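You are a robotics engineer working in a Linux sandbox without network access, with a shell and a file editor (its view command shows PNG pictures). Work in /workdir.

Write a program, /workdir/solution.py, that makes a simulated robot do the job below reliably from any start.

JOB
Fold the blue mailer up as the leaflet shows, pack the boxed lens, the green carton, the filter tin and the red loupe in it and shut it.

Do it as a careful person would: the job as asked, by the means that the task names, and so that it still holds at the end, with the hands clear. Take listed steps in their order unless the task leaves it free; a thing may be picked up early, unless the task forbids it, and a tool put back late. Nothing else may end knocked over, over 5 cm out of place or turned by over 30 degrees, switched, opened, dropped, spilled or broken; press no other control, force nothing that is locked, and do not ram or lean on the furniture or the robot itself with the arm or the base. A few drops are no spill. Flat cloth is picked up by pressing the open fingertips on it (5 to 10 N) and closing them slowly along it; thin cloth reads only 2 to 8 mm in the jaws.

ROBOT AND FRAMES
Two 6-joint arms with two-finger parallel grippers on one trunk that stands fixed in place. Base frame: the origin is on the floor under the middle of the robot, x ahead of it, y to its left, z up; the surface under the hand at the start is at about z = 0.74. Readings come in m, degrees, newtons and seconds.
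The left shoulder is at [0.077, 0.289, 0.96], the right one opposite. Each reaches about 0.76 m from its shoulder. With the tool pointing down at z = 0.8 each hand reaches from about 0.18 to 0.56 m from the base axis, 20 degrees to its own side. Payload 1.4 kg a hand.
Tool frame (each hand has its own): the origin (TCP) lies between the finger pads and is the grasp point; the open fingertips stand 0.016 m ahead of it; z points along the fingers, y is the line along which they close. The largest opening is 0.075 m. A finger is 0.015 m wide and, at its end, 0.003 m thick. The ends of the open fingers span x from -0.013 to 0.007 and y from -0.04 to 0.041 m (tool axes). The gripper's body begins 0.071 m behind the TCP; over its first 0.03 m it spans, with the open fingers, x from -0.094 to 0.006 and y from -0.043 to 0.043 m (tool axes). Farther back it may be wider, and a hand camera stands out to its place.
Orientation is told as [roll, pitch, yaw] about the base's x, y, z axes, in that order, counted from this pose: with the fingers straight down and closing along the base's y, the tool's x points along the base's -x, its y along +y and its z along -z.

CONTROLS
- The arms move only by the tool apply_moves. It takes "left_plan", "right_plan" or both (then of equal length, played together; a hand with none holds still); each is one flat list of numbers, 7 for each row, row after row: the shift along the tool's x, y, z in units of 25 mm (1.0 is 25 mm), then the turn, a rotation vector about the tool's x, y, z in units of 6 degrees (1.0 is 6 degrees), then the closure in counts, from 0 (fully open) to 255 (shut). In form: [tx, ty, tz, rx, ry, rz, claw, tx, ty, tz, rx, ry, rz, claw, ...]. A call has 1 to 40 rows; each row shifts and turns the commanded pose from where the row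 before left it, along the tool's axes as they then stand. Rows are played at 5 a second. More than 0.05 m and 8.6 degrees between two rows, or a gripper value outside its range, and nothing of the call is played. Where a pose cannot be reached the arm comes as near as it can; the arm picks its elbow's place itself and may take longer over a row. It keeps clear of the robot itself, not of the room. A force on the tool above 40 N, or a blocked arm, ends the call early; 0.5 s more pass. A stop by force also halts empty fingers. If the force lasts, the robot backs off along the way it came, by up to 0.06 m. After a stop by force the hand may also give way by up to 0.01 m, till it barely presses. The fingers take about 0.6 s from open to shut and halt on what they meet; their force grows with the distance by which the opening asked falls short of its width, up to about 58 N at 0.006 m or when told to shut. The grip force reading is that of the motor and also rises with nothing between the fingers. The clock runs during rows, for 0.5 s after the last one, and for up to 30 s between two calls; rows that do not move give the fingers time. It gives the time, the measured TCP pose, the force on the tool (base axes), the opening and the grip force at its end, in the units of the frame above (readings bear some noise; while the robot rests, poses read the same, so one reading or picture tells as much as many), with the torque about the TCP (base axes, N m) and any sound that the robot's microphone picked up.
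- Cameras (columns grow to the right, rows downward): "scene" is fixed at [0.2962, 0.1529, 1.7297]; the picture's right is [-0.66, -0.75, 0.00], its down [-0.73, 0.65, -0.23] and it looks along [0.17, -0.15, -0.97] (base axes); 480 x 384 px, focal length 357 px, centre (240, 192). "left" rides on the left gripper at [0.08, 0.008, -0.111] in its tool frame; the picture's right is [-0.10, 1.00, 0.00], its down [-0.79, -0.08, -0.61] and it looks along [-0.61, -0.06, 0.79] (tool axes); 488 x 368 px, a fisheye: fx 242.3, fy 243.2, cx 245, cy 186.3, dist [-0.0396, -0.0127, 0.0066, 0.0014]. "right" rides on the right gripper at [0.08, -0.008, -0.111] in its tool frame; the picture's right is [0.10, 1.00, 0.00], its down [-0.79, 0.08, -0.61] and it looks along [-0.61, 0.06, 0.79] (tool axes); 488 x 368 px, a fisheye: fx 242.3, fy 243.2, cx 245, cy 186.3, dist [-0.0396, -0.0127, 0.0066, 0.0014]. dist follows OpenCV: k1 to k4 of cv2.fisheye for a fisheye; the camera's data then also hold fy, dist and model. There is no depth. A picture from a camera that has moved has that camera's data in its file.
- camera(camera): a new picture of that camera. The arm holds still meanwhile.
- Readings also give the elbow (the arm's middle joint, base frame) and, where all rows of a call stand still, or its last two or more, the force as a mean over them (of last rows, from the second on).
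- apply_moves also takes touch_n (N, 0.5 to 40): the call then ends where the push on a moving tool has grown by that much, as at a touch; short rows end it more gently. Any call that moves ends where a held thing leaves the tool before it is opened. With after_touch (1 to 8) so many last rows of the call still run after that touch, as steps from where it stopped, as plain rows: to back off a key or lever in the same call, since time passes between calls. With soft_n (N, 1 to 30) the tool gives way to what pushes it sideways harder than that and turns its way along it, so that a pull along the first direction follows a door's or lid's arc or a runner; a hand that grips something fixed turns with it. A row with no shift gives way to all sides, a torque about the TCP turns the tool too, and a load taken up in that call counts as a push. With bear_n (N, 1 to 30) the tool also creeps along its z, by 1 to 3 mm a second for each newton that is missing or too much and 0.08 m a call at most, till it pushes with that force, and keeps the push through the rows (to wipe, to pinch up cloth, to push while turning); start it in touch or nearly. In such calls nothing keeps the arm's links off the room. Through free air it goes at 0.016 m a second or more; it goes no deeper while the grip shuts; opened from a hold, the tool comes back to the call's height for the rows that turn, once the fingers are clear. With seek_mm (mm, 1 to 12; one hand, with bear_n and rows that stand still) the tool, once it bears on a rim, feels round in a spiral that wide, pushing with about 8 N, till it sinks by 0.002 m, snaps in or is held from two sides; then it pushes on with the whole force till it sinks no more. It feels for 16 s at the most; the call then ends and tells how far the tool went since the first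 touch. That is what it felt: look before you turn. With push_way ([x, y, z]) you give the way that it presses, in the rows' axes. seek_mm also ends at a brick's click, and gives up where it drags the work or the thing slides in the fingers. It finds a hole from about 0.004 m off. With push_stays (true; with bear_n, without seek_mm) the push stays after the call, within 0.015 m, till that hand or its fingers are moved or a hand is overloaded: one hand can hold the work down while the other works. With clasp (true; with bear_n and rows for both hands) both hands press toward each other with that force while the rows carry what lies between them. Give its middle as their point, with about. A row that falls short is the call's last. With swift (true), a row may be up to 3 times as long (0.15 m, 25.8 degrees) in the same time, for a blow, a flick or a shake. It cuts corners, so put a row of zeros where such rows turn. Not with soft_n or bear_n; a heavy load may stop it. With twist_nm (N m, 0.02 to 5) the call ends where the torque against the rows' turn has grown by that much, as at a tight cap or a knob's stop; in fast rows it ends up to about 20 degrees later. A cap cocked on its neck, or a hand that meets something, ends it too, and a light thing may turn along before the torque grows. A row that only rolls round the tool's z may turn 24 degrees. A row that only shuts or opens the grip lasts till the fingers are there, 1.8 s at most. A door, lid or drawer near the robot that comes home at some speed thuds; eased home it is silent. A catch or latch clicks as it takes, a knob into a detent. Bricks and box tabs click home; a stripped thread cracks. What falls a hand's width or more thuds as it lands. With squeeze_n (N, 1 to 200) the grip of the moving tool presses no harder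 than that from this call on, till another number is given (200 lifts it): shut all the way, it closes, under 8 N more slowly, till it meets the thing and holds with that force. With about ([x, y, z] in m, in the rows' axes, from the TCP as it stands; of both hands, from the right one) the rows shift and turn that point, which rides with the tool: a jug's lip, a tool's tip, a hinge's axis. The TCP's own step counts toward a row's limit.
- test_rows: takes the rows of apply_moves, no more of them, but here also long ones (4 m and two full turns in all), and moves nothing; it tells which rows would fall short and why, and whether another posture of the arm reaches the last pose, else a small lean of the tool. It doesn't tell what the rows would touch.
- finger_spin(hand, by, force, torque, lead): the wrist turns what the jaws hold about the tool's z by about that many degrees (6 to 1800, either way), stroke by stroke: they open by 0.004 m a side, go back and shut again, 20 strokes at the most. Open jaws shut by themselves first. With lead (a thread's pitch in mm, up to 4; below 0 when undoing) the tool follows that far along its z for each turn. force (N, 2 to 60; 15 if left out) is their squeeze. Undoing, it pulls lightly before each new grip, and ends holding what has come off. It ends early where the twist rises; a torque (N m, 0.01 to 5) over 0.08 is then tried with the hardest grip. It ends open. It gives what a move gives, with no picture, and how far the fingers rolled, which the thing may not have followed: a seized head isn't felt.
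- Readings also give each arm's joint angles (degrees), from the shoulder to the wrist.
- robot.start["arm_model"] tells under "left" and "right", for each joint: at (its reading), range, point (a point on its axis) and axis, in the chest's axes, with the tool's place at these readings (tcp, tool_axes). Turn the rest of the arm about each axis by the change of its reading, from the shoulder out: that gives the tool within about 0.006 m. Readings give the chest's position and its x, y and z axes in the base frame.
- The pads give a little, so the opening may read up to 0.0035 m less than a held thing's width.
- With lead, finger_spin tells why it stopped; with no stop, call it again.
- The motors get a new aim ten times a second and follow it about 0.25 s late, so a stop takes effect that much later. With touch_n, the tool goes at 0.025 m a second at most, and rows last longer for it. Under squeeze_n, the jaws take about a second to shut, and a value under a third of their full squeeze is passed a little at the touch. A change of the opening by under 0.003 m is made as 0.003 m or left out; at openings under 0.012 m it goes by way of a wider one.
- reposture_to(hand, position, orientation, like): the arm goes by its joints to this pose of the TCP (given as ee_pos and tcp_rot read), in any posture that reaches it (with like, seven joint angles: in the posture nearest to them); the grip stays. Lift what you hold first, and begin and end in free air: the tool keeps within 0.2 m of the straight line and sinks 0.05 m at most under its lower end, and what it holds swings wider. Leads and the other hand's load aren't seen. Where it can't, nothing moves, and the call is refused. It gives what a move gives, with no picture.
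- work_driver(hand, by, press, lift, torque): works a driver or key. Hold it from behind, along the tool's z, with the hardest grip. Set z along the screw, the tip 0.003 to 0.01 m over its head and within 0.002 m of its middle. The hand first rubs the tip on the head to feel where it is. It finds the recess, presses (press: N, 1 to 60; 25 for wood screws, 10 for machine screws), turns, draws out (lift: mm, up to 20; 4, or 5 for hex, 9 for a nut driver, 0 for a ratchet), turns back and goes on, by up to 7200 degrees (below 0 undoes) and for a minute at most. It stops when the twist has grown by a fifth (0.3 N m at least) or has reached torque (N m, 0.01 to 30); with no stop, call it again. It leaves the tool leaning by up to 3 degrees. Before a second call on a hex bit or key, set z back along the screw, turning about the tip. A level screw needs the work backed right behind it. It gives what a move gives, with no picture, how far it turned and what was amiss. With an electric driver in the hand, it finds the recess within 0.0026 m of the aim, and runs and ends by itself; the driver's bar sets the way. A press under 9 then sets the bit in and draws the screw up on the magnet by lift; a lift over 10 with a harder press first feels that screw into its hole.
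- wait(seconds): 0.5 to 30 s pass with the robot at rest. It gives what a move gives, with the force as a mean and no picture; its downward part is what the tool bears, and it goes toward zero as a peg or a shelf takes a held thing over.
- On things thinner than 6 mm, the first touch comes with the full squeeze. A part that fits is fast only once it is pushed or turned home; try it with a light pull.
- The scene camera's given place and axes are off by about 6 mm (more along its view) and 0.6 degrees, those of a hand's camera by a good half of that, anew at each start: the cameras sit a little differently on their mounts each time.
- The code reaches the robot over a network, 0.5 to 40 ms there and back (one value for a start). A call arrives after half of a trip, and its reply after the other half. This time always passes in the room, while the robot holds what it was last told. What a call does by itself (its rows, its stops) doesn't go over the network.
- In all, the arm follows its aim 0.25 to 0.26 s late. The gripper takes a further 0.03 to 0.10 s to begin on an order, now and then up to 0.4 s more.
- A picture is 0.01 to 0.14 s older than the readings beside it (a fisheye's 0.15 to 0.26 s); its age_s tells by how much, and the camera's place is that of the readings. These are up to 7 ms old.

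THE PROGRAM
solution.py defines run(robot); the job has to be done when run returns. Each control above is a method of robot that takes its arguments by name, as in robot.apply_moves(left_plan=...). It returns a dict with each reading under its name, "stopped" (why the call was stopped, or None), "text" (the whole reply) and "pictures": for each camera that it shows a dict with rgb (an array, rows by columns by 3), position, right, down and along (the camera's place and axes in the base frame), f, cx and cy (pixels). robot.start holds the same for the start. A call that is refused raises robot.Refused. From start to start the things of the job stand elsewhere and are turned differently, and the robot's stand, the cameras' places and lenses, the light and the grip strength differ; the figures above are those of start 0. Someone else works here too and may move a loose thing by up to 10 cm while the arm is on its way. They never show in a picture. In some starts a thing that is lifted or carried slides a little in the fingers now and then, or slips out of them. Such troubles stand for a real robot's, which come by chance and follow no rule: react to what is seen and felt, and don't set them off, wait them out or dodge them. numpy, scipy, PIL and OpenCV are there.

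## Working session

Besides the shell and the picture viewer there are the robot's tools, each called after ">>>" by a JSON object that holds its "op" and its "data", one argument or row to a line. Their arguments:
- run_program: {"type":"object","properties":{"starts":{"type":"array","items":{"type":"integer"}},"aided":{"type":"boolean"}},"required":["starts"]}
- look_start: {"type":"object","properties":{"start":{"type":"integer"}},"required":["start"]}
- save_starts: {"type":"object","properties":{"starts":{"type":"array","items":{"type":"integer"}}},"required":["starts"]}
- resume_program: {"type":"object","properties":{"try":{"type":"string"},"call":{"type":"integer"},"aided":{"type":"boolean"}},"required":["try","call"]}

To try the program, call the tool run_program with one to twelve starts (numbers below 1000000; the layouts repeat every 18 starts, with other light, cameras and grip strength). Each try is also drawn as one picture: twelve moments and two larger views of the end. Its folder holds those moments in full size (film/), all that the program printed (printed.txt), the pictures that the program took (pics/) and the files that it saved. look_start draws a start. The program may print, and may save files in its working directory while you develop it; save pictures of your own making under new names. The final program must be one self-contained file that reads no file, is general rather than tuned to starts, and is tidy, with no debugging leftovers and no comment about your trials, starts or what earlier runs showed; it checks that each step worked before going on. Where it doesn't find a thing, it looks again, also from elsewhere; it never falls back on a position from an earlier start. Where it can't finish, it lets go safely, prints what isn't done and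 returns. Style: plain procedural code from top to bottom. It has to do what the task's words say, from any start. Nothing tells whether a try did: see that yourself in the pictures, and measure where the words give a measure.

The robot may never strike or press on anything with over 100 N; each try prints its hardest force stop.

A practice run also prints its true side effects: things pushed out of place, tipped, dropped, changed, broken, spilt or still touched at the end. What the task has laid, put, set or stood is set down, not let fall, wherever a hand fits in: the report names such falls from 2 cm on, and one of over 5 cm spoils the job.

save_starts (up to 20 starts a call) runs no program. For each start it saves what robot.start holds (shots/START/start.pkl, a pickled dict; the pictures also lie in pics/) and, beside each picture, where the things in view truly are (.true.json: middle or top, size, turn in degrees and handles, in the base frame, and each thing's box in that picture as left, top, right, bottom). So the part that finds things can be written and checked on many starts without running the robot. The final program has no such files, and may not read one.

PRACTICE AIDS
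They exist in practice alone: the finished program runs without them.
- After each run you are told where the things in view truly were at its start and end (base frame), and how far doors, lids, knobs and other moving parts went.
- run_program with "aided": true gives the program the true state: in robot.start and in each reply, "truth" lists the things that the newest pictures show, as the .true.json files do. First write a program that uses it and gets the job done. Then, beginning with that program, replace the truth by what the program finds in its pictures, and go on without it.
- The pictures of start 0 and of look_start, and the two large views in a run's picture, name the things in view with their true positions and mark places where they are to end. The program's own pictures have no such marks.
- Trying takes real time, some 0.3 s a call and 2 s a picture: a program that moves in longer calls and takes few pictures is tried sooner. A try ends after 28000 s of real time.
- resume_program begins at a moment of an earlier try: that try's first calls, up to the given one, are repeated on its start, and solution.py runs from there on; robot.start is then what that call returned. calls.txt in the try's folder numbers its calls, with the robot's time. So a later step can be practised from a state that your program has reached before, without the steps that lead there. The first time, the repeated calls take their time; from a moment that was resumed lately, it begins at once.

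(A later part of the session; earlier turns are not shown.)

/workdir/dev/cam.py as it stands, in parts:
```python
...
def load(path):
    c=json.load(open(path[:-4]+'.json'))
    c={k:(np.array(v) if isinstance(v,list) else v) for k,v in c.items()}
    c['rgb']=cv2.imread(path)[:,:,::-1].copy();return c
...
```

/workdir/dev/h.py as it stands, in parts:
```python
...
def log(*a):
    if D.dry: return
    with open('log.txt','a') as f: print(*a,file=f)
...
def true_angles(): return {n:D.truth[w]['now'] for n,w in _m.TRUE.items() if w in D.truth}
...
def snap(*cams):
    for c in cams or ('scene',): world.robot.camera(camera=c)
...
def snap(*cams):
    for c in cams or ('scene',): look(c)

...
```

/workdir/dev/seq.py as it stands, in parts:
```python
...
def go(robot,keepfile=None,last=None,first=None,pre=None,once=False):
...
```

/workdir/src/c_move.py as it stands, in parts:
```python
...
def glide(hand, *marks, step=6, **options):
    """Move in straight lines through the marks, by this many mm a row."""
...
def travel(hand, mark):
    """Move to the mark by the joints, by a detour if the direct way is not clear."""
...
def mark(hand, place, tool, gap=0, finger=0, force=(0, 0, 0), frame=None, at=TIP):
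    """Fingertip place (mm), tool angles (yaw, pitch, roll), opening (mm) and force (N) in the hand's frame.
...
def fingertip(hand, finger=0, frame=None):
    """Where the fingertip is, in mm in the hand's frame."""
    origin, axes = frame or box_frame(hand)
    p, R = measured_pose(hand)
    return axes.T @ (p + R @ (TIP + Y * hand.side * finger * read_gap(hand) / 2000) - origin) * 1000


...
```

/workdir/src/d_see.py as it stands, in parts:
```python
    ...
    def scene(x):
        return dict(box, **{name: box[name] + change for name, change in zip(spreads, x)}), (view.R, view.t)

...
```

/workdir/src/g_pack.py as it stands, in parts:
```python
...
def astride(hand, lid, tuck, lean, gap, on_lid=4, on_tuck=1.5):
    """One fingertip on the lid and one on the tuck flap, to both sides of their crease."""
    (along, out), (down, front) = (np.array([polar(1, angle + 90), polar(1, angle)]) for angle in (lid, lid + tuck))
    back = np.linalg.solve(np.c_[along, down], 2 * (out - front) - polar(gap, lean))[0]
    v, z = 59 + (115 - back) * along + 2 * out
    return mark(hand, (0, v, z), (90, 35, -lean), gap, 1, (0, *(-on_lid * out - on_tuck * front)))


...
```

```bash
cd /workdir; ls runs/110_start42 runs/110_start42/film; python3 - <<'E'
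import json,glob
T=json.load(open('shots/6/pics/000_scene.true.json'))['things']
for t in T:
    if any(k in t['name'] for k in('lid','tuck','wing','flap')) or t['name']=='blue mailer': print(json.dumps(t)[:520])
E
```

```text
runs/110_start42:
calls.txt
film
film.png
keep_ClearCarto.pkl
keep_ClearLens.pkl
keep_ClearLoupe.pkl
keep_ClearTin.pkl
keep_CreasFrontWall.pkl
keep_CreasLeftSide.pkl
keep_CreasRightSide.pkl
keep_FindCarto.pkl
keep_FindLens.pkl
keep_FindLoupe.pkl
keep_FindTin.pkl
keep_FoldBackWall.pkl
keep_FoldFrontWall.pkl
keep_FoldLeftBackEar.pkl
keep_FoldLeftFrontEar.pkl
keep_FoldLidWings.pkl
keep_FoldRightBackEar.pkl
keep_FoldRightFrontEar.pkl
keep_FoldTuckFlap.pkl
keep_LockLeftSide.pkl
keep_LockRightSide.pkl
keep_MeasuArms.pkl
keep_PackCarto.pkl
keep_PackLens.pkl
keep_PackLoupe.pkl
keep_PackTin.pkl
keep_ShutLid.pkl
keep_SlideMailePlace.pkl
keep_StraiMaile.pkl
keep_TurnMaile.pkl
log.txt
pics
pics.pkl
printed.txt
solution.py

runs/110_start42/film:
00_0s.png
01_67s.png
02_209s.png
03_334s.png
04_470s.png
05_614s.png
06_848s.png
07_1044s.png
08_1165s.png
09_1291s.png
10_1408s.png
11_1474s.png
{"name": "blue mailer", "centre": [0.503, -0.042, 0.741], "size": [0.186, 0.118, 0.003], "yaw": 75.0, "tilt": 0, "foot_top_z": [0.74, 0.743], "box": [257, 129, 337, 201]}
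{"name": "blue mailer left lid wing", "centre": [0.307, -0.096, 0.741], "handles": [[0.289, -0.112, 0.741]], "moves": "turns", "axis": [-0.97, 0.26, 0.0], "pivot": [0.315, -0.076, 0.741], "now": 0.0, "shut_open": [90.0, 0.0], "box": [227, 236, 261, 260]}
{"name": "blue mailer tuck flap", "centre": [0.255, 0.025, 0.741], "handles": [[0.238, 0.029, 0.741]], "moves": "turns", "axis": [0.26, 0.97, 0.0], "pivot": [0.279, 0.018, 0.741], "now": -0.0, "shut_open": [90.0, 0.0], "box": [178, 185, 222, 251]}
{"name": "blue mailer right lid wing", "centre": [0.36, 0.103, 0.741], "handles": [[0.353, 0.126, 0.741]], "moves": "turns", "axis": [0.97, -0.26, 0.0], "pivot": [0.357, 0.082, 0.741], "now": 0.0, "shut_open": [90.0, 0.0], "box": [195, 157, 236, 181]}
{"name": "blue mailer lid", "centre": [0.334, 0.003, 0.741], "moves": "turns", "axis": [0.26, 0.97, 0.0], "pivot": [0.39, -0.012, 0.741], "now": -0.0, "shut_open": [90.0, 0.0], "box": [194, 163, 261, 246]}
```

```bash
cd /workdir; tail -8 runs/110_start37/calls.txt | cut -c1-200; cat > /tmp/a.py <<'E'
import cv2,glob,numpy as np
ims=[]
for s in (37,26,42,28):
    f=sorted(glob.glob(f'/workdir/runs/110_start{s}/pics/*scene.png'))[-1];im=cv2.imread(f);ims.append(im)
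cv2.imwrite('/tmp/v.png',np.vstack([np.hstack(ims[:2]),np.hstack(ims[2:])]))
E
python3 /tmp/a.py
```

```text
723 1661.0 s apply_moves
724 1662.4 s apply_moves
725 1663.8 s apply_moves
726 1664.7 s apply_moves
727 1665.9 s apply_moves
728 1668.8 s apply_moves
729 1677.5 s apply_moves
730 1677.5 s camera
```

View /tmp/v.png

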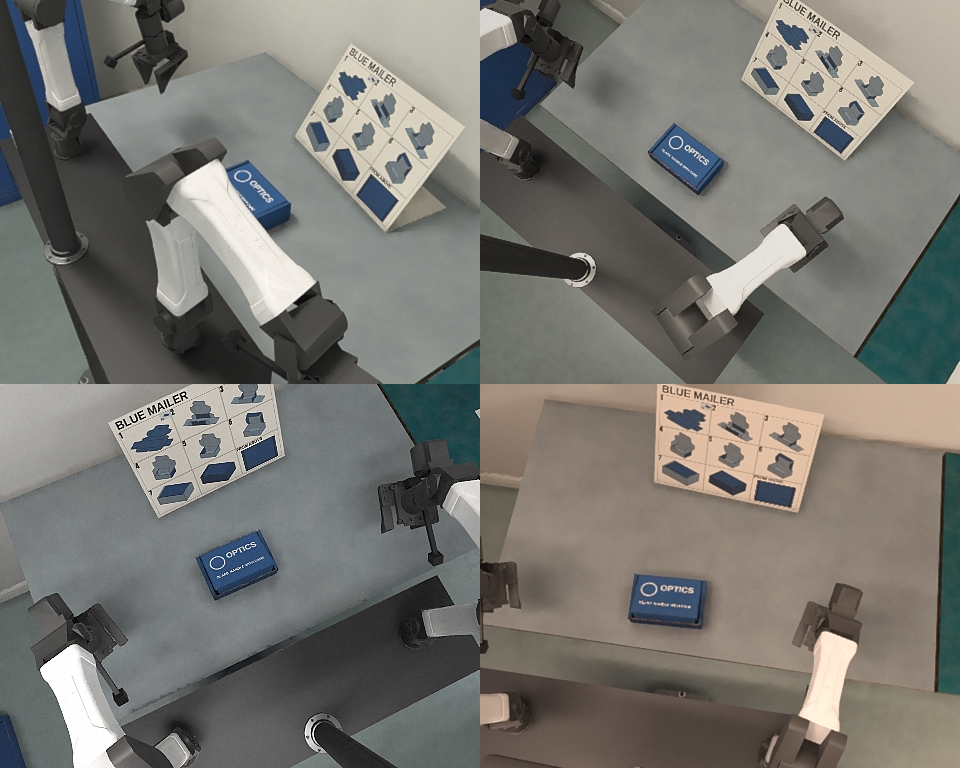

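```bash
cd /workdir; cat > /tmp/a.py <<'E'
import pickle,sys
sys.path.insert(0,'/workdir/dev');import model as m
for s in (37,26,42,28,29):
  for k in ('FoldTuckFlap','FoldLidWings','PackLoupe','ShutLid'):
    src=open(f'/workdir/runs/110_start{s}/keep_{k}.pkl','rb')
    T=pickle.load(src)['truth'];print(s,k,{n:T[w]['now'] for n,w in m.TRUE.items() if w in T and n in('front','back','lid','tuck','wingL','wingR','outerL','outerR','innerL','topL','innerR','topR')})
E
python3 /tmp/a.py; sed -n '/^def fold_tuck/,/^def fold_back_wall/p;/^def fold_wing/,$p' src/f_fold.py
```

```text
37 FoldTuckFlap {'front': 20.3, 'back': -0.0, 'lid': 0.0, 'tuck': 88.0, 'outerR': 0.1, 'topR': -0.2, 'innerR': -0.1, 'wingR': 0.1, 'outerL': 0.1, 'topL': 0.0, 'innerL': 0.0, 'wingL': 0.2}
37 FoldLidWings {'front': 90.5, 'back': 90.2, 'lid': 0.3, 'tuck': 82.3, 'outerR': 89.5, 'topR': 88.1, 'innerR': 91.2, 'wingR': 103.5, 'outerL': 89.5, 'topL': 84.0, 'innerL': 95.2, 'wingL': 103.4}
37 PackLoupe {'front': 90.5, 'back': 89.2, 'lid': -1.3, 'tuck': 72.2, 'outerR': 89.5, 'topR': 88.1, 'innerR': 91.2, 'wingR': 92.7, 'outerL': 89.5, 'topL': 84.1, 'innerL': 95.2, 'wingL': 93.6}
37 ShutLid {'front': 90.5, 'back': 91.3, 'lid': 91.0, 'tuck': 91.0, 'outerR': 89.5, 'topR': 88.1, 'innerR': 91.2, 'wingR': 92.7, 'outerL': 89.5, 'topL': 84.1, 'innerL': 95.2, 'wingL': 93.6}
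26 FoldTuckFlap {'front': 15.7, 'back': -0.0, 'lid': 0.0, 'tuck': 93.2, 'outerR': 0.5, 'topR': -0.0, 'innerR': 0.1, 'wingR': 0.1, 'outerL': 0.0, 'topL': -0.2, 'innerL': 0.0, 'wingL': 0.2}
26 FoldLidWings {'front': 90.5, 'back': 90.4, 'lid': 0.7, 'tuck': 84.9, 'outerR': 89.5, 'topR': 90.8, 'innerR': 88.5, 'wingR': 103.5, 'outerL': 89.5, 'topL': 88.4, 'innerL': 90.9, 'wingL': 103.4}
26 PackLoupe {'front': 90.5, 'back': 89.9, 'lid': -1.4, 'tuck': 74.9, 'outerR': 89.5, 'topR': 90.8, 'innerR': 88.5, 'wingR': 90.8, 'outerL': 89.5, 'topL': 88.4, 'innerL': 90.9, 'wingL': 94.4}
26 ShutLid {'front': 89.3, 'back': 91.3, 'lid': 90.9, 'tuck': 95.7, 'outerR': 89.5, 'topR': 90.8, 'innerR': 88.5, 'wingR': 90.8, 'outerL': 89.5, 'topL': 88.4, 'innerL': 90.9, 'wingL': 94.4}
42 FoldTuckFlap {'front': 13.7, 'back': -0.0, 'lid': 0.0, 'tuck': 93.0, 'outerR': -0.0, 'topR': 0.0, 'innerR': 0.0, 'wingR': 0.1, 'outerL': -0.0, 'topL': 0.0, 'innerL': 0.0, 'wingL': 0.1}
42 FoldLidWings {'front': 90.5, 'back': 90.6, 'lid': 0.5, 'tuck': 85.7, 'outerR': 89.5, 'topR': 91.2, 'innerR': 88.1, 'wingR': 103.5, 'outerL': 89.5, 'topL': 92.7, 'innerL': 86.5, 'wingL': 103.4}
42 PackLoupe {'front': 90.5, 'back': 89.9, 'lid': -1.3, 'tuck': 74.1, 'outerR': 89.5, 'topR': 91.2, 'innerR': 88.1, 'wingR': 90.5, 'outerL': 89.5, 'topL': 92.7, 'innerL': 86.6, 'wingL': 94.0}
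42 ShutLid {'front': 89.3, 'back': 91.1, 'lid': 68.4, 'tuck': 102.6, 'outerR': 89.5, 'topR': 91.2, 'innerR': 88.1, 'wingR': 90.5, 'outerL': 89.5, 'topL': 92.7, 'innerL': 86.6, 'wingL': 94.0}
28 FoldTuckFlap {'front': 13.2, 'back': -0.0, 'lid': 0.0, 'tuck': 93.0, 'outerR': -0.0, 'topR': -0.1, 'innerR': 0.0, 'wingR': 0.1, 'outerL': 0.1, 'topL': -0.0, 'innerL': 0.0, 'wingL': 0.2}
28 FoldLidWings {'front': 90.5, 'back': 90.0, 'lid': 0.4, 'tuck': 89.3, 'outerR': 89.5, 'topR': 88.8, 'innerR': 90.5, 'wingR': 103.5, 'outerL': 89.5, 'topL': 87.0, 'innerL': 92.3, 'wingL': 103.4}
28 PackLoupe {'front': 90.5, 'back': 89.8, 'lid': -1.4, 'tuck': 74.3, 'outerR': 89.5, 'topR': 88.8, 'innerR': 90.5, 'wingR': 92.4, 'outerL': 89.5, 'topL': 87.0, 'innerL': 92.3, 'wingL': 94.0}
28 ShutLid {'front': 89.3, 'back': 91.1, 'lid': 68.9, 'tuck': 102.5, 'outerR': 89.5, 'topR': 88.8, 'innerR': 90.5, 'wingR': 92.4, 'outerL': 89.5, 'topL': 87.0, 'innerL': 92.3, 'wingL': 94.0}
29 FoldTuckFlap {'front': 15.8, 'back': -0.2, 'lid': 0.1, 'tuck': 93.1, 'outerR': 0.6, 'topR': 0.1, 'innerR': 0.0, 'wingR': 0.3, 'outerL': 0.0, 'topL': -0.3, 'innerL': -0.0, 'wingL': 0.1}
29 FoldLidWings {'front': 90.5, 'back': 87.6, 'lid': 0.3, 'tuck': 91.1, 'outerR': 89.5, 'topR': 90.0, 'innerR': 89.3, 'wingR': 103.5, 'outerL': 89.5, 'topL': 86.4, 'innerL': 92.9, 'wingL': 103.4}
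29 PackLoupe {'front': 90.5, 'back': 90.0, 'lid': -1.3, 'tuck': 74.2, 'outerR': 89.5, 'topR': 90.0, 'innerR': 89.3, 'wingR': 87.2, 'outerL': 89.5, 'topL': 86.4, 'innerL': 92.9, 'wingL': 96.4}
29 ShutLid {'front': 89.3, 'back': 90.0, 'lid': 68.4, 'tuck': 102.6, 'outerR': 89.5, 'topR': 90.0, 'innerR': 89.3, 'wingR': 87.2, 'outerL': 89.5, 'topL': 86.4, 'innerL': 92.9, 'wingL': 96.4}
def fold_tuck(hand):
    """Fold the tuck flap right over onto the lid, so that it then stays a little past the upright."""
    hold(other(hand), -150, 0, (90, 45, 0), push=6)
    if world.box["tuck"] < 10:
        crack(hand, 232, 51)
        world.box["tuck"] = 18
    else:
        travel(hand, mark(hand, (308, 0, 80), (0, 15, 40)))
    raise_flap(hand, 232, 51, 0)
    world.box["tuck"] = 92
    glide(hand, *on_arc(hand, 232, 0, [(35, 160, 35, 8), (35, 178, 32, 9), (35, 178, 32, 14)]))
    note(hand, 'pressed')
    leave_flap(hand, 232, 0, 35)
    let_go(hand)
    let_go(other(hand), (0, 0, 40))
    confirm("tuck", 0)


def fold_back_wall(hand):
def fold_wings():
    left, right = world.hands.values()
    hold_lid(right, load=6)
    twist_wing(left)
    wrap_wing(left)
    glide(right, at_lid(right, 0, 88, 0), *[at_lid(right, 0, 88, 40)] * 3)
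    glide(right, at_lid(right, 95, 88, 40), step=12)
    twist_wing(right)
    wrap_wing(right)
    leave_wing(left)
    leave_wing(right)
    world.box["back"] = 90
    confirm("wingL", 20)
    confirm("wingR", 20)
```

```bash
cd /workdir; grep -H -B4 -A3 "(-32, 60, -8, 70, 14)" runs/10*/log.txt runs/09*/log.txt 2>/dev/null | grep -v "^--" | cut -c1-170 | grep -v seen | tail -30; python3 - <<'E'
import pickle
for s in (37,42):
    T=pickle.load(open(f'/workdir/runs/110_start{s}/keep_ShutLid.pkl','rb'))['truth']
    for k in ('blue mailer','tuck flap','lid','front wall','back wall'):
        print(s,T.get(k))
print(list(T))
E
```

```text
runs/104_start5/log.txt-TIP 698 r (-18, 80, 10, 55, 4) [  4 -18  72] F [ 0 -1  1] g55 o1 tuck=98
runs/104_start5/log.txt-TIP 699 r (-26, 70, -5, 70, 5) [  4 -16  65] F [2 0 3] g70 o1 lid=86
runs/104_start5/log.txt-TIP 700 r (-32, 60, -8, 70, 6) [  3 -18  59] F [0 1 5] g70 o1 lid=91 tuck=96
runs/104_start5/log.txt:TIP 701 r (-32, 60, -8, 70, 14) [  5 -20  57] F [ 2 -2 13] g70 o2 
runs/104_start5/log.txt-TIP 702 r (-32, 60, -8, 70) [  1 -24  60] F [0 0 1] g70 o1 
runs/104_start5/log.txt-TIP 703 r (-32, 100, -8, 70) [  2 -31  98] F [ 0  0 -1] g70 o1 
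runs/104_start5/log.txt-TIP items loupe[-30  32  14] -29 t0 lens[31 24 13] -2 t0 tin[ 36 -22  10] 56 t0 carton[-26 -27  11] -1 t0
runs/105_start5/log.txt-TIP 689 r (75, 118) [  0 -22  73] F [0 0 3] g38 o1 
runs/105_start5/log.txt-TIP 690 r (-18, 80, 10, 55, 4) [  4 -19  74] F [0 0 1] g55 o0 tuck=99
runs/105_start5/log.txt-TIP 691 r (-26, 70, -5, 70, 5) [  4 -16  67] F [1 0 3] g71 o1 
runs/105_start5/log.txt-TIP 692 r (-32, 60, -8, 70, 6) [  3 -18  59] F [0 0 4] g71 o0 tuck=95
runs/105_start5/log.txt:TIP 693 r (-32, 60, -8, 70, 14) [  4 -18  57] F [ 1 -1 13] g70 o1 
runs/105_start5/log.txt-TIP 694 r (-32, 60, -8, 70) [  0 -25  60] F [0 0 1] g70 o0 
runs/105_start5/log.txt-TIP 695 r (-32, 100, -8, 70) [  2 -31 100] F [ 0  0 -1] g70 o1 
runs/098_start5/log.txt-TIP 715 r (75, 118) [ -4   4 101] F [1 0 7] g38 o1 tuck=139 wingR=4 wingL=4
runs/098_start5/log.txt-TIP 716 r (-18, 80, 10, 55, 4) [-3  3 93] F [1 1 5] g55 o1 tuck=112 wingR=-2 wingL=-2
runs/098_start5/log.txt-TIP 717 r (-26, 70, -5, 70, 5) [-2 -1 76] F [2 3 3] g70 o1 tuck=89 wingR=-17 wingL=-17
runs/098_start5/log.txt-TIP 718 r (-32, 60, -8, 70, 6) [-3 -4 68] F [1 1 7] g70 o1 tuck=77 wingR=-22 wingL=-22
runs/098_start5/log.txt:TIP 719 r (-32, 60, -8, 70, 14) [-2 -5 64] F [ 2  1 12] g70 o2 tuck=64 wingR=-24 wingL=-24
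runs/098_start5/log.txt-TIP 720 r (-32, 60, -8, 70) [-5 -7 67] F [0 3 4] g70 o2 tuck=66
runs/098_start5/log.txt-TIP 721 r (-32, 100, -8, 70) [  0 -22 102] F [0 1 0] g70 o1 tuck=74 wingR=-8 wingL=-8
runs/098_start5/log.txt-TIP items loupe[-31  24  14] -29 t0 lens[30 22 13] -1 t0 tin[ 35 -26  10] 57 t0 carton[-27 -30  11] 0 t0
runs/098_start9/log.txt-TIP 675 r (75, 118) [ -5   7 105] F [1 0 6] g36 o1 lid=47 tuck=140 wingR=7 wingL=7
runs/098_start9/log.txt-TIP 676 r (-18, 80, 10, 55, 4) [-4  6 97] F [1 1 4] g53 o1 lid=53 tuck=117 wingR=2 wingL=2
runs/098_start9/log.txt-TIP 677 r (-26, 70, -5, 70, 5) [-4 -2 76] F [0 2 4] g70 o1 lid=74 tuck=89 wingR=-16 wingL=-16
runs/098_start9/log.txt-TIP 678 r (-32, 60, -8, 70, 6) [-4 -3 68] F [1 2 6] g70 o0 lid=81 tuck=77 wingR=-22 wingL=-21
runs/098_start9/log.txt:TIP 679 r (-32, 60, -8, 70, 14) [-4 -4 64] F [ 0  1 11] g70 o0 lid=84 tuck=65 wingR=-24
runs/098_start9/log.txt-TIP 680 r (-32, 60, -8, 70) [-5 -6 67] F [0 2 3] g70 o1 tuck=67 wingL=-23
runs/098_start9/log.txt-TIP 681 r (-32, 100, -8, 70) [  1 -22 101] F [0 1 0] g70 o0 lid=63 tuck=74 wingR=-8 wingL=-8
runs/098_start9/log.txt-TIP items loupe[-31  32  14] 4 t0 lens[31 27 13] 0 t0 tin[ 37 -28  10] 13 t0 carton[-26 -24  11] 1 t0
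37 {'name': 'blue mailer', 'centre': [0.398, 0.01, 0.741], 'size': [0.186, 0.118, 0.003], 'yaw': -90.0, 'tilt': 0, 'foot_top_z': [0.74, 0.743]}
37 {'name': 'blue mailer tuck flap', 'centre': [0.343, 0.01, 0.769], 'handles': [[0.344, 0.01, 0.752]], 'moves': 'turns', 'axis': [0.0, -1.0, 0.0], 'pivot': [0.341, 0.01, 0.795], 'now': 91.0, 'shut_open': [90.0, 0.0]}
37 {'name': 'blue mailer lid', 'centre': [0.399, 0.01, 0.797], 'moves': 'turns', 'axis': [0.0, -1.0, 0.0], 'pivot': [0.456, 0.011, 0.799], 'now': 91.0, 'shut_open': [90.0, 0.0]}
37 {'name': 'blue mailer front wall', 'centre': [0.339, 0.01, 0.77], 'moves': 'turns', 'axis': [-0.01, 1.0, 0.0], 'pivot': [0.339, 0.01, 0.741], 'now': 90.5, 'shut_open': [90.0, 0.0]}
37 {'name': 'blue mailer back wall', 'centre': [0.457, 0.011, 0.771], 'moves': 'turns', 'axis': [0.0, -1.0, 0.0], 'pivot': [0.457, 0.011, 0.741], 'now': 91.3, 'shut_open': [90.0, 0.0]}
42 {'name': 'blue mailer', 'centre': [0.416, 0.003, 0.741], 'size': [0.186, 0.118, 0.003], 'yaw': -91.0, 'tilt': 0, 'foot_top_z': [0.74, 0.743]}
42 {'name': 'blue mailer tuck flap', 'centre': [0.363, 0.004, 0.814], 'handles': [[0.361, 0.004, 0.797]], 'moves': 'turns', 'axis': [-0.01, -1.0, 0.0], 'pivot': [0.366, 0.004, 0.84], 'now': 102.6, 'shut_open': [90.0, 0.0]}
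42 {'name': 'blue mailer lid', 'centre': [0.42, 0.003, 0.82], 'moves': 'turns', 'axis': [-0.01, -1.0, 0.0], 'pivot': [0.474, 0.003, 0.799], 'now': 68.4, 'shut_open': [90.0, 0.0]}
42 {'name': 'blue mailer front wall', 'centre': [0.357, 0.004, 0.77], 'moves': 'turns', 'axis': [0.01, 1.0, 0.0], 'pivot': [0.357, 0.004, 0.741], 'now': 89.3, 'shut_open': [90.0, 0.0]}
42 {'name': 'blue mailer back wall', 'centre': [0.474, 0.003, 0.771], 'moves': 'turns', 'axis': [-0.01, -1.0, 0.0], 'pivot': [0.475, 0.003, 0.741], 'now': 91.1, 'shut_open': [90.0, 0.0]}
['blue mailer', 'boxed lens', 'inside', 'green carton', 'filter tin', 'red loupe', 'right lid wing', 'left back ear', 'left lid wing', 'left inner wall', 'left wall top', 'tuck flap', 'left outer wall', 'lid', 'right back ear', 'back wall', 'left front ear', 'right inner wall', 'right wall top', 'right outer wall', 'right front ear', 'front wall', 'mailer leaflet']
```

```bash
cd /workdir; cat > /tmp/a.py <<'E'
import cv2,glob,numpy as np
ims=[]
for s,(x,y) in ((37,(255,195)),(26,(208,158)),(42,(238,180)),(28,(186,216))):
    f=sorted(glob.glob(f'/workdir/runs/110_start{s}/pics/*scene.png'))[-1];im=cv2.imread(f);ims.append(cv2.resize(im[y-48:y+48,x-56:x+56],None,fx=4,fy=4,interpolation=cv2.INTER_CUBIC))
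cv2.imwrite('/tmp/v.png',np.vstack([np.hstack(ims[:2]),np.hstack(ims[2:])]))
E
python3 /tmp/a.py
```

```text
(no output)
```

View /tmp/v.png

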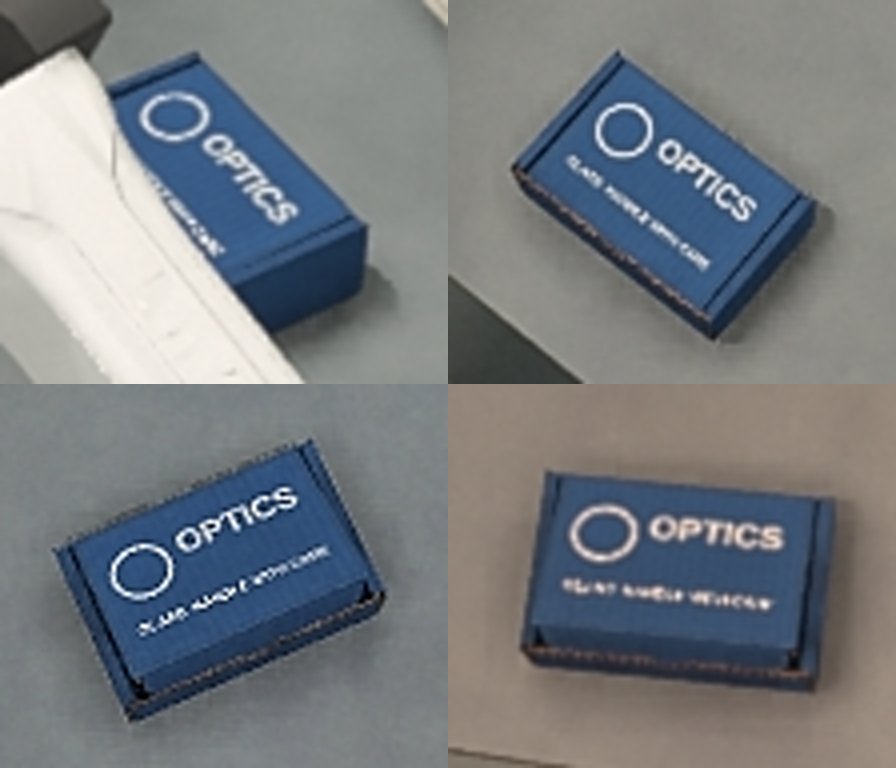

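```bash
cd /workdir; cat > solution.py <<'E'
exec(open('/workdir/dev/seq.py').read())
def fine(t):
    a=true_angles();log('TIP',t,{k:a[k] for k in('front','back','lid','tuck','wingL','wingR')},np.round(fingertip(world.hands[-1],1)))
def shut_lid(hand):
    def tip(v, z, lean, gap, load=0):
        return mark(hand, (0, v, z), (90, 35, -lean), gap, 1, (0, 0, -load))
    snap()
    travel(hand, tip(68, 215, 0, 48))
    glide(hand, tip(68, 178, 0, 48))
    for a in [(0, 105, 0, 42, 0, 2), (15, 110, 3, 40, 3), (30, 114, 6, 38), (45, 117, 12, 38), (58, 120, 20, 38), (67, 120, 25, 38), (75, 118, 28, 38)]:
        glide(hand, astride(hand, *a))
    for a in [(-18, 80, 10, 55, 4), (-26, 70, -5, 70, 5), (-32, 60, -8, 70, 6), (-32, 60, -8, 70, 14)]:
        glide(hand, tip(*a)); fine(a)
    def off():
        glide(hand, tip(-32, 60, -8, 70));fine('unloaded')
        glide(hand, tip(-32, 66, -8, 70));fine('66')
        glide(hand, tip(-32, 110, -8, 70));fine('110')
        for k in range(3): world.reply=world.robot.wait(seconds=3);fine('wait')
    off()
    for load,wait in ((22,1),(10,30),(10,60)):
        glide(hand,tip(-35,95,-8,70),tip(-40, 60, -8, 70, 6),tip(-40, 60, -8, 70, load));fine(('press',load,wait))
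        for k in range(-(-wait//30)): world.reply=world.robot.wait(seconds=min(wait,30))
        off()
def run(robot): go(robot,('110_start42','PackLoupe'),once=True)
E
```

```text
(no output)
```

>>> {"op": "resume_program", "data": {
  "try": "110_start42",
  "call": 682,
  "aided": true
}}

```text
start 42: the program ran to its end; ended at 1631 s after 46 calls; force stops 0; side effects: none; picture: runs/111_start42/film.png
truly, at the start (base frame, m): blue mailer middle [0.503, -0.042, 0.741], turned 75.0 degrees; boxed lens middle [0.471, 0.365, 0.753], turned 113.0 degrees; blue mailer inside top [0.499, -0.041, 0.743], turned 75.0 degrees; green carton middle [0.317, 0.204, 0.751], turned -113.0 degrees; filter tin middle [0.487, -0.36, 0.75], turned -159.0 degrees; red loupe middle [0.326, -0.361, 0.754], turned -73.0 degrees; blue mailer right lid wing middle [0.36, 0.103, 0.741], turned to 0.0 degrees (shut 90.0, open 0.0); blue mailer left back ear middle [0.389, -0.131, 0.741], turned to 0.0 degrees (shut 90.0, open 0.0); blue mailer left lid wing middle [0.307, -0.096, 0.741], turned to 0.0 degrees (shut 90.0, open 0.0); blue mailer left inner wall middle [0.455, -0.222, 0.741], turned to 0.0 degrees (shut 90.0, open 0.0); blue mailer left wall top middle [0.463, -0.191, 0.741], turned to 0.0 degrees (shut 90.0, open 0.0); blue mailer tuck flap middle [0.255, 0.025, 0.741], turned to -0.0 degrees (shut 90.0, open 0.0); blue mailer left outer wall middle [0.471, -0.16, 0.741], turned to -0.0 degrees (shut 90.0, open 0.0); blue mailer lid middle [0.334, 0.003, 0.741], turned to -0.0 degrees (shut 90.0, open 0.0); blue mailer right back ear middle [0.449, 0.093, 0.741], turned to 0.0 degrees (shut 90.0, open 0.0); blue mailer back wall middle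 [0.418, -0.019, 0.741], turned to -0.0 degrees (shut 90.0, open 0.0)
truly, at the end (base frame, m): blue mailer middle [0.417, 0.004, 0.741], turned -91.0 degrees; boxed lens middle [0.448, 0.04, 0.756], turned 83.0 degrees; blue mailer inside top [0.421, 0.004, 0.743], turned -91.0 degrees; green carton middle [0.454, -0.027, 0.754], turned 87.0 degrees; filter tin middle [0.397, 0.037, 0.753], turned -80.0 degrees; red loupe middle [0.399, -0.025, 0.757], turned 12.0 degrees; blue mailer lid middle [0.417, 0.004, 0.797], turned to 91.2 degrees (shut 90.0, open 0.0); blue mailer front wall middle [0.357, 0.005, 0.77], turned to 89.4 degrees (shut 90.0, open 0.0); blue mailer tuck flap middle [0.364, 0.005, 0.769], turned to 95.7 degrees (shut 90.0, open 0.0); blue mailer right wall top middle [0.416, -0.086, 0.799], turned to 91.2 degrees (shut 90.0, open 0.0); blue mailer left wall top middle [0.418, 0.094, 0.799], turned to 92.7 degrees (shut 90.0, open 0.0); blue mailer right front ear middle [0.382, -0.086, 0.769], turned to 89.5 degrees (shut 90.0, open 0.0); blue mailer left front ear middle [0.385, 0.095, 0.769], turned to 89.5 degrees (shut 90.0, open 0.0); blue mailer right lid wing middle [0.416, -0.078, 0.776], turned to 90.6 degrees (shut 90.0, open 0.0); blue mailer left lid wing middle [0.418, 0.085, 0.776], turned to 94.0 degrees (shut 90.0, open 0.0); blue mailer right inner wall middle [0.416, -0.082, 0.771], turned to 88.1 degrees (shut 90.0, open 0.0)
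truly, parts that move: blue mailer right lid wing turns from 90 (shut) to 0 (open) degrees: 0 at the start, -0.1 to 172 on the way, 90.6 at the end; blue mailer left back ear turns from 90 (shut) to 0 (open) degrees: 0 at the start, 0 to 172 on the way, 89.5 at the end; blue mailer left lid wing turns from 90 (shut) to 0 (open) degrees: 0 at the start, -1.5 to 172 on the way, 94 at the end; blue mailer left inner wall turns from 90 (shut) to 0 (open) degrees: 0 at the start, 0 to 87.7 on the way, 86.6 at the end; blue mailer left wall top turns from 90 (shut) to 0 (open) degrees: 0 at the start, 0 to 99.3 on the way, 92.7 at the end; blue mailer tuck flap turns from 90 (shut) to 0 (open) degrees: -0 at the start, -0 to 172 on the way, 95.7 at the end; blue mailer left outer wall turns from 90 (shut) to 0 (open) degrees: -0 at the start, -0 to 90.7 on the way, 89.5 at the end; blue mailer lid turns from 90 (shut) to 0 (open) degrees: -0 at the start, -1.4 to 91.5 on the way, 91.2 at the end
```

```bash
cd /workdir; cut -c1-200 runs/111*/log.txt
```

```text
TIP (-18, 80, 10, 55, 4) {'front': 90.3, 'back': 91.3, 'lid': 79.8, 'tuck': 98.5, 'wingL': 94.0, 'wingR': 90.5} [  5. -17.  73.]
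TIP (-26, 70, -5, 70, 5) {'front': 89.8, 'back': 91.3, 'lid': 84.9, 'tuck': 97.5, 'wingL': 94.0, 'wingR': 90.5} [  4. -14.  66.]
TIP (-32, 60, -8, 70, 6) {'front': 89.3, 'back': 91.3, 'lid': 91.2, 'tuck': 95.8, 'wingL': 94.0, 'wingR': 90.5} [  4. -16.  58.]
TIP (-32, 60, -8, 70, 14) {'front': 89.3, 'back': 91.3, 'lid': 91.2, 'tuck': 95.8, 'wingL': 94.0, 'wingR': 90.5} [  4. -17.  57.]
TIP unloaded {'front': 89.3, 'back': 91.3, 'lid': 91.0, 'tuck': 95.5, 'wingL': 94.0, 'wingR': 90.5} [  1. -24.  59.]
TIP 66 {'front': 89.3, 'back': 91.3, 'lid': 91.0, 'tuck': 95.4, 'wingL': 94.0, 'wingR': 90.5} [  4. -30.  63.]
TIP 110 {'front': 89.3, 'back': 91.3, 'lid': 91.0, 'tuck': 95.4, 'wingL': 94.0, 'wingR': 90.5} [  3. -31. 108.]
TIP wait {'front': 89.3, 'back': 91.3, 'lid': 91.0, 'tuck': 95.4, 'wingL': 94.0, 'wingR': 90.5} [  2. -30. 109.]
TIP wait {'front': 89.3, 'back': 91.3, 'lid': 91.0, 'tuck': 95.4, 'wingL': 94.0, 'wingR': 90.5} [  2. -30. 109.]
TIP wait {'front': 89.3, 'back': 91.3, 'lid': 91.0, 'tuck': 95.4, 'wingL': 94.0, 'wingR': 90.5} [  1. -29. 109.]
TIP ('press', 22, 1) {'front': 89.4, 'back': 91.3, 'lid': 91.3, 'tuck': 95.4, 'wingL': 94.0, 'wingR': 90.5} [ 12. -51.  51.]
TIP unloaded {'front': 89.4, 'back': 91.3, 'lid': 90.6, 'tuck': 93.2, 'wingL': 94.0, 'wingR': 90.5} [  5. -38.  59.]
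TIP 66 {'front': 89.4, 'back': 91.3, 'lid': 87.8, 'tuck': 92.9, 'wingL': 94.0, 'wingR': 90.5} [  0. -33.  65.]
TIP 110 {'front': 89.4, 'back': 91.3, 'lid': 70.6, 'tuck': 102.1, 'wingL': 94.0, 'wingR': 90.5} [  0. -32. 109.]
TIP wait {'front': 89.4, 'back': 91.3, 'lid': 70.6, 'tuck': 102.1, 'wingL': 94.0, 'wingR': 90.5} [ -0. -32. 110.]
TIP wait {'front': 89.4, 'back': 91.3, 'lid': 70.6, 'tuck': 102.1, 'wingL': 94.0, 'wingR': 90.5} [  0. -32. 110.]
TIP wait {'front': 89.4, 'back': 91.3, 'lid': 70.6, 'tuck': 102.1, 'wingL': 94.0, 'wingR': 90.5} [ -0. -32. 110.]
TIP ('press', 10, 30) {'front': 89.4, 'back': 91.3, 'lid': 91.2, 'tuck': 93.4, 'wingL': 94.0, 'wingR': 90.5} [  3. -42.  57.]
TIP unloaded {'front': 89.4, 'back': 91.3, 'lid': 91.1, 'tuck': 94.7, 'wingL': 94.0, 'wingR': 90.5} [  1. -36.  62.]
TIP 66 {'front': 89.4, 'back': 91.3, 'lid': 91.1, 'tuck': 94.7, 'wingL': 94.0, 'wingR': 90.5} [  1. -34.  64.]
TIP 110 {'front': 89.4, 'back': 91.3, 'lid': 91.1, 'tuck': 94.7, 'wingL': 94.0, 'wingR': 90.5} [  1. -32. 108.]
TIP wait {'front': 89.4, 'back': 91.3, 'lid': 91.1, 'tuck': 94.7, 'wingL': 94.0, 'wingR': 90.5} [  1. -33. 108.]
TIP wait {'front': 89.4, 'back': 91.3, 'lid': 91.1, 'tuck': 94.7, 'wingL': 94.0, 'wingR': 90.5} [  1. -32. 109.]
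TIP wait {'front': 89.4, 'back': 91.3, 'lid': 91.1, 'tuck': 94.7, 'wingL': 94.0, 'wingR': 90.5} [  0. -31. 109.]
TIP ('press', 10, 60) {'front': 89.4, 'back': 91.3, 'lid': 91.3, 'tuck': 94.8, 'wingL': 94.0, 'wingR': 90.5} [ 11. -48.  56.]
TIP unloaded {'front': 89.4, 'back': 91.3, 'lid': 91.2, 'tuck': 96.2, 'wingL': 94.0, 'wingR': 90.6} [  1. -35.  61.]
TIP 66 {'front': 89.4, 'back': 91.3, 'lid': 91.2, 'tuck': 95.7, 'wingL': 94.0, 'wingR': 90.6} [  0. -33.  64.]
TIP 110 {'front': 89.4, 'back': 91.3, 'lid': 91.2, 'tuck': 95.7, 'wingL': 94.0, 'wingR': 90.6} [  0. -33. 108.]
TIP wait {'front': 89.4, 'back': 91.3, 'lid': 91.2, 'tuck': 95.7, 'wingL': 94.0, 'wingR': 90.6} [ -0. -32. 109.]
TIP wait {'front': 89.4, 'back': 91.3, 'lid': 91.2, 'tuck': 95.7, 'wingL': 94.0, 'wingR': 90.6} [ -0. -33. 109.]
TIP wait {'front': 89.4, 'back': 91.3, 'lid': 91.2, 'tuck': 95.7, 'wingL': 94.0, 'wingR': 90.6} [  0. -33. 109.]
TIP == keep ShutLid call 728 front=89 back=91 lid=91 tuck=96 fearR=90 bearR=90 outerR=90 topR=91 innerR=88 wingR=91 fearL=90 bearL=90 outerL=90 topL=93 innerL=87 wingL=94 X=417 Y=4 yaw=-91
TIP items lens[27 43 15] -7 t0 carton[-40  49  13] -3 t0 tin[24 -8 12] 10 t0 loupe[-38  -6  16] -78 t0
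```

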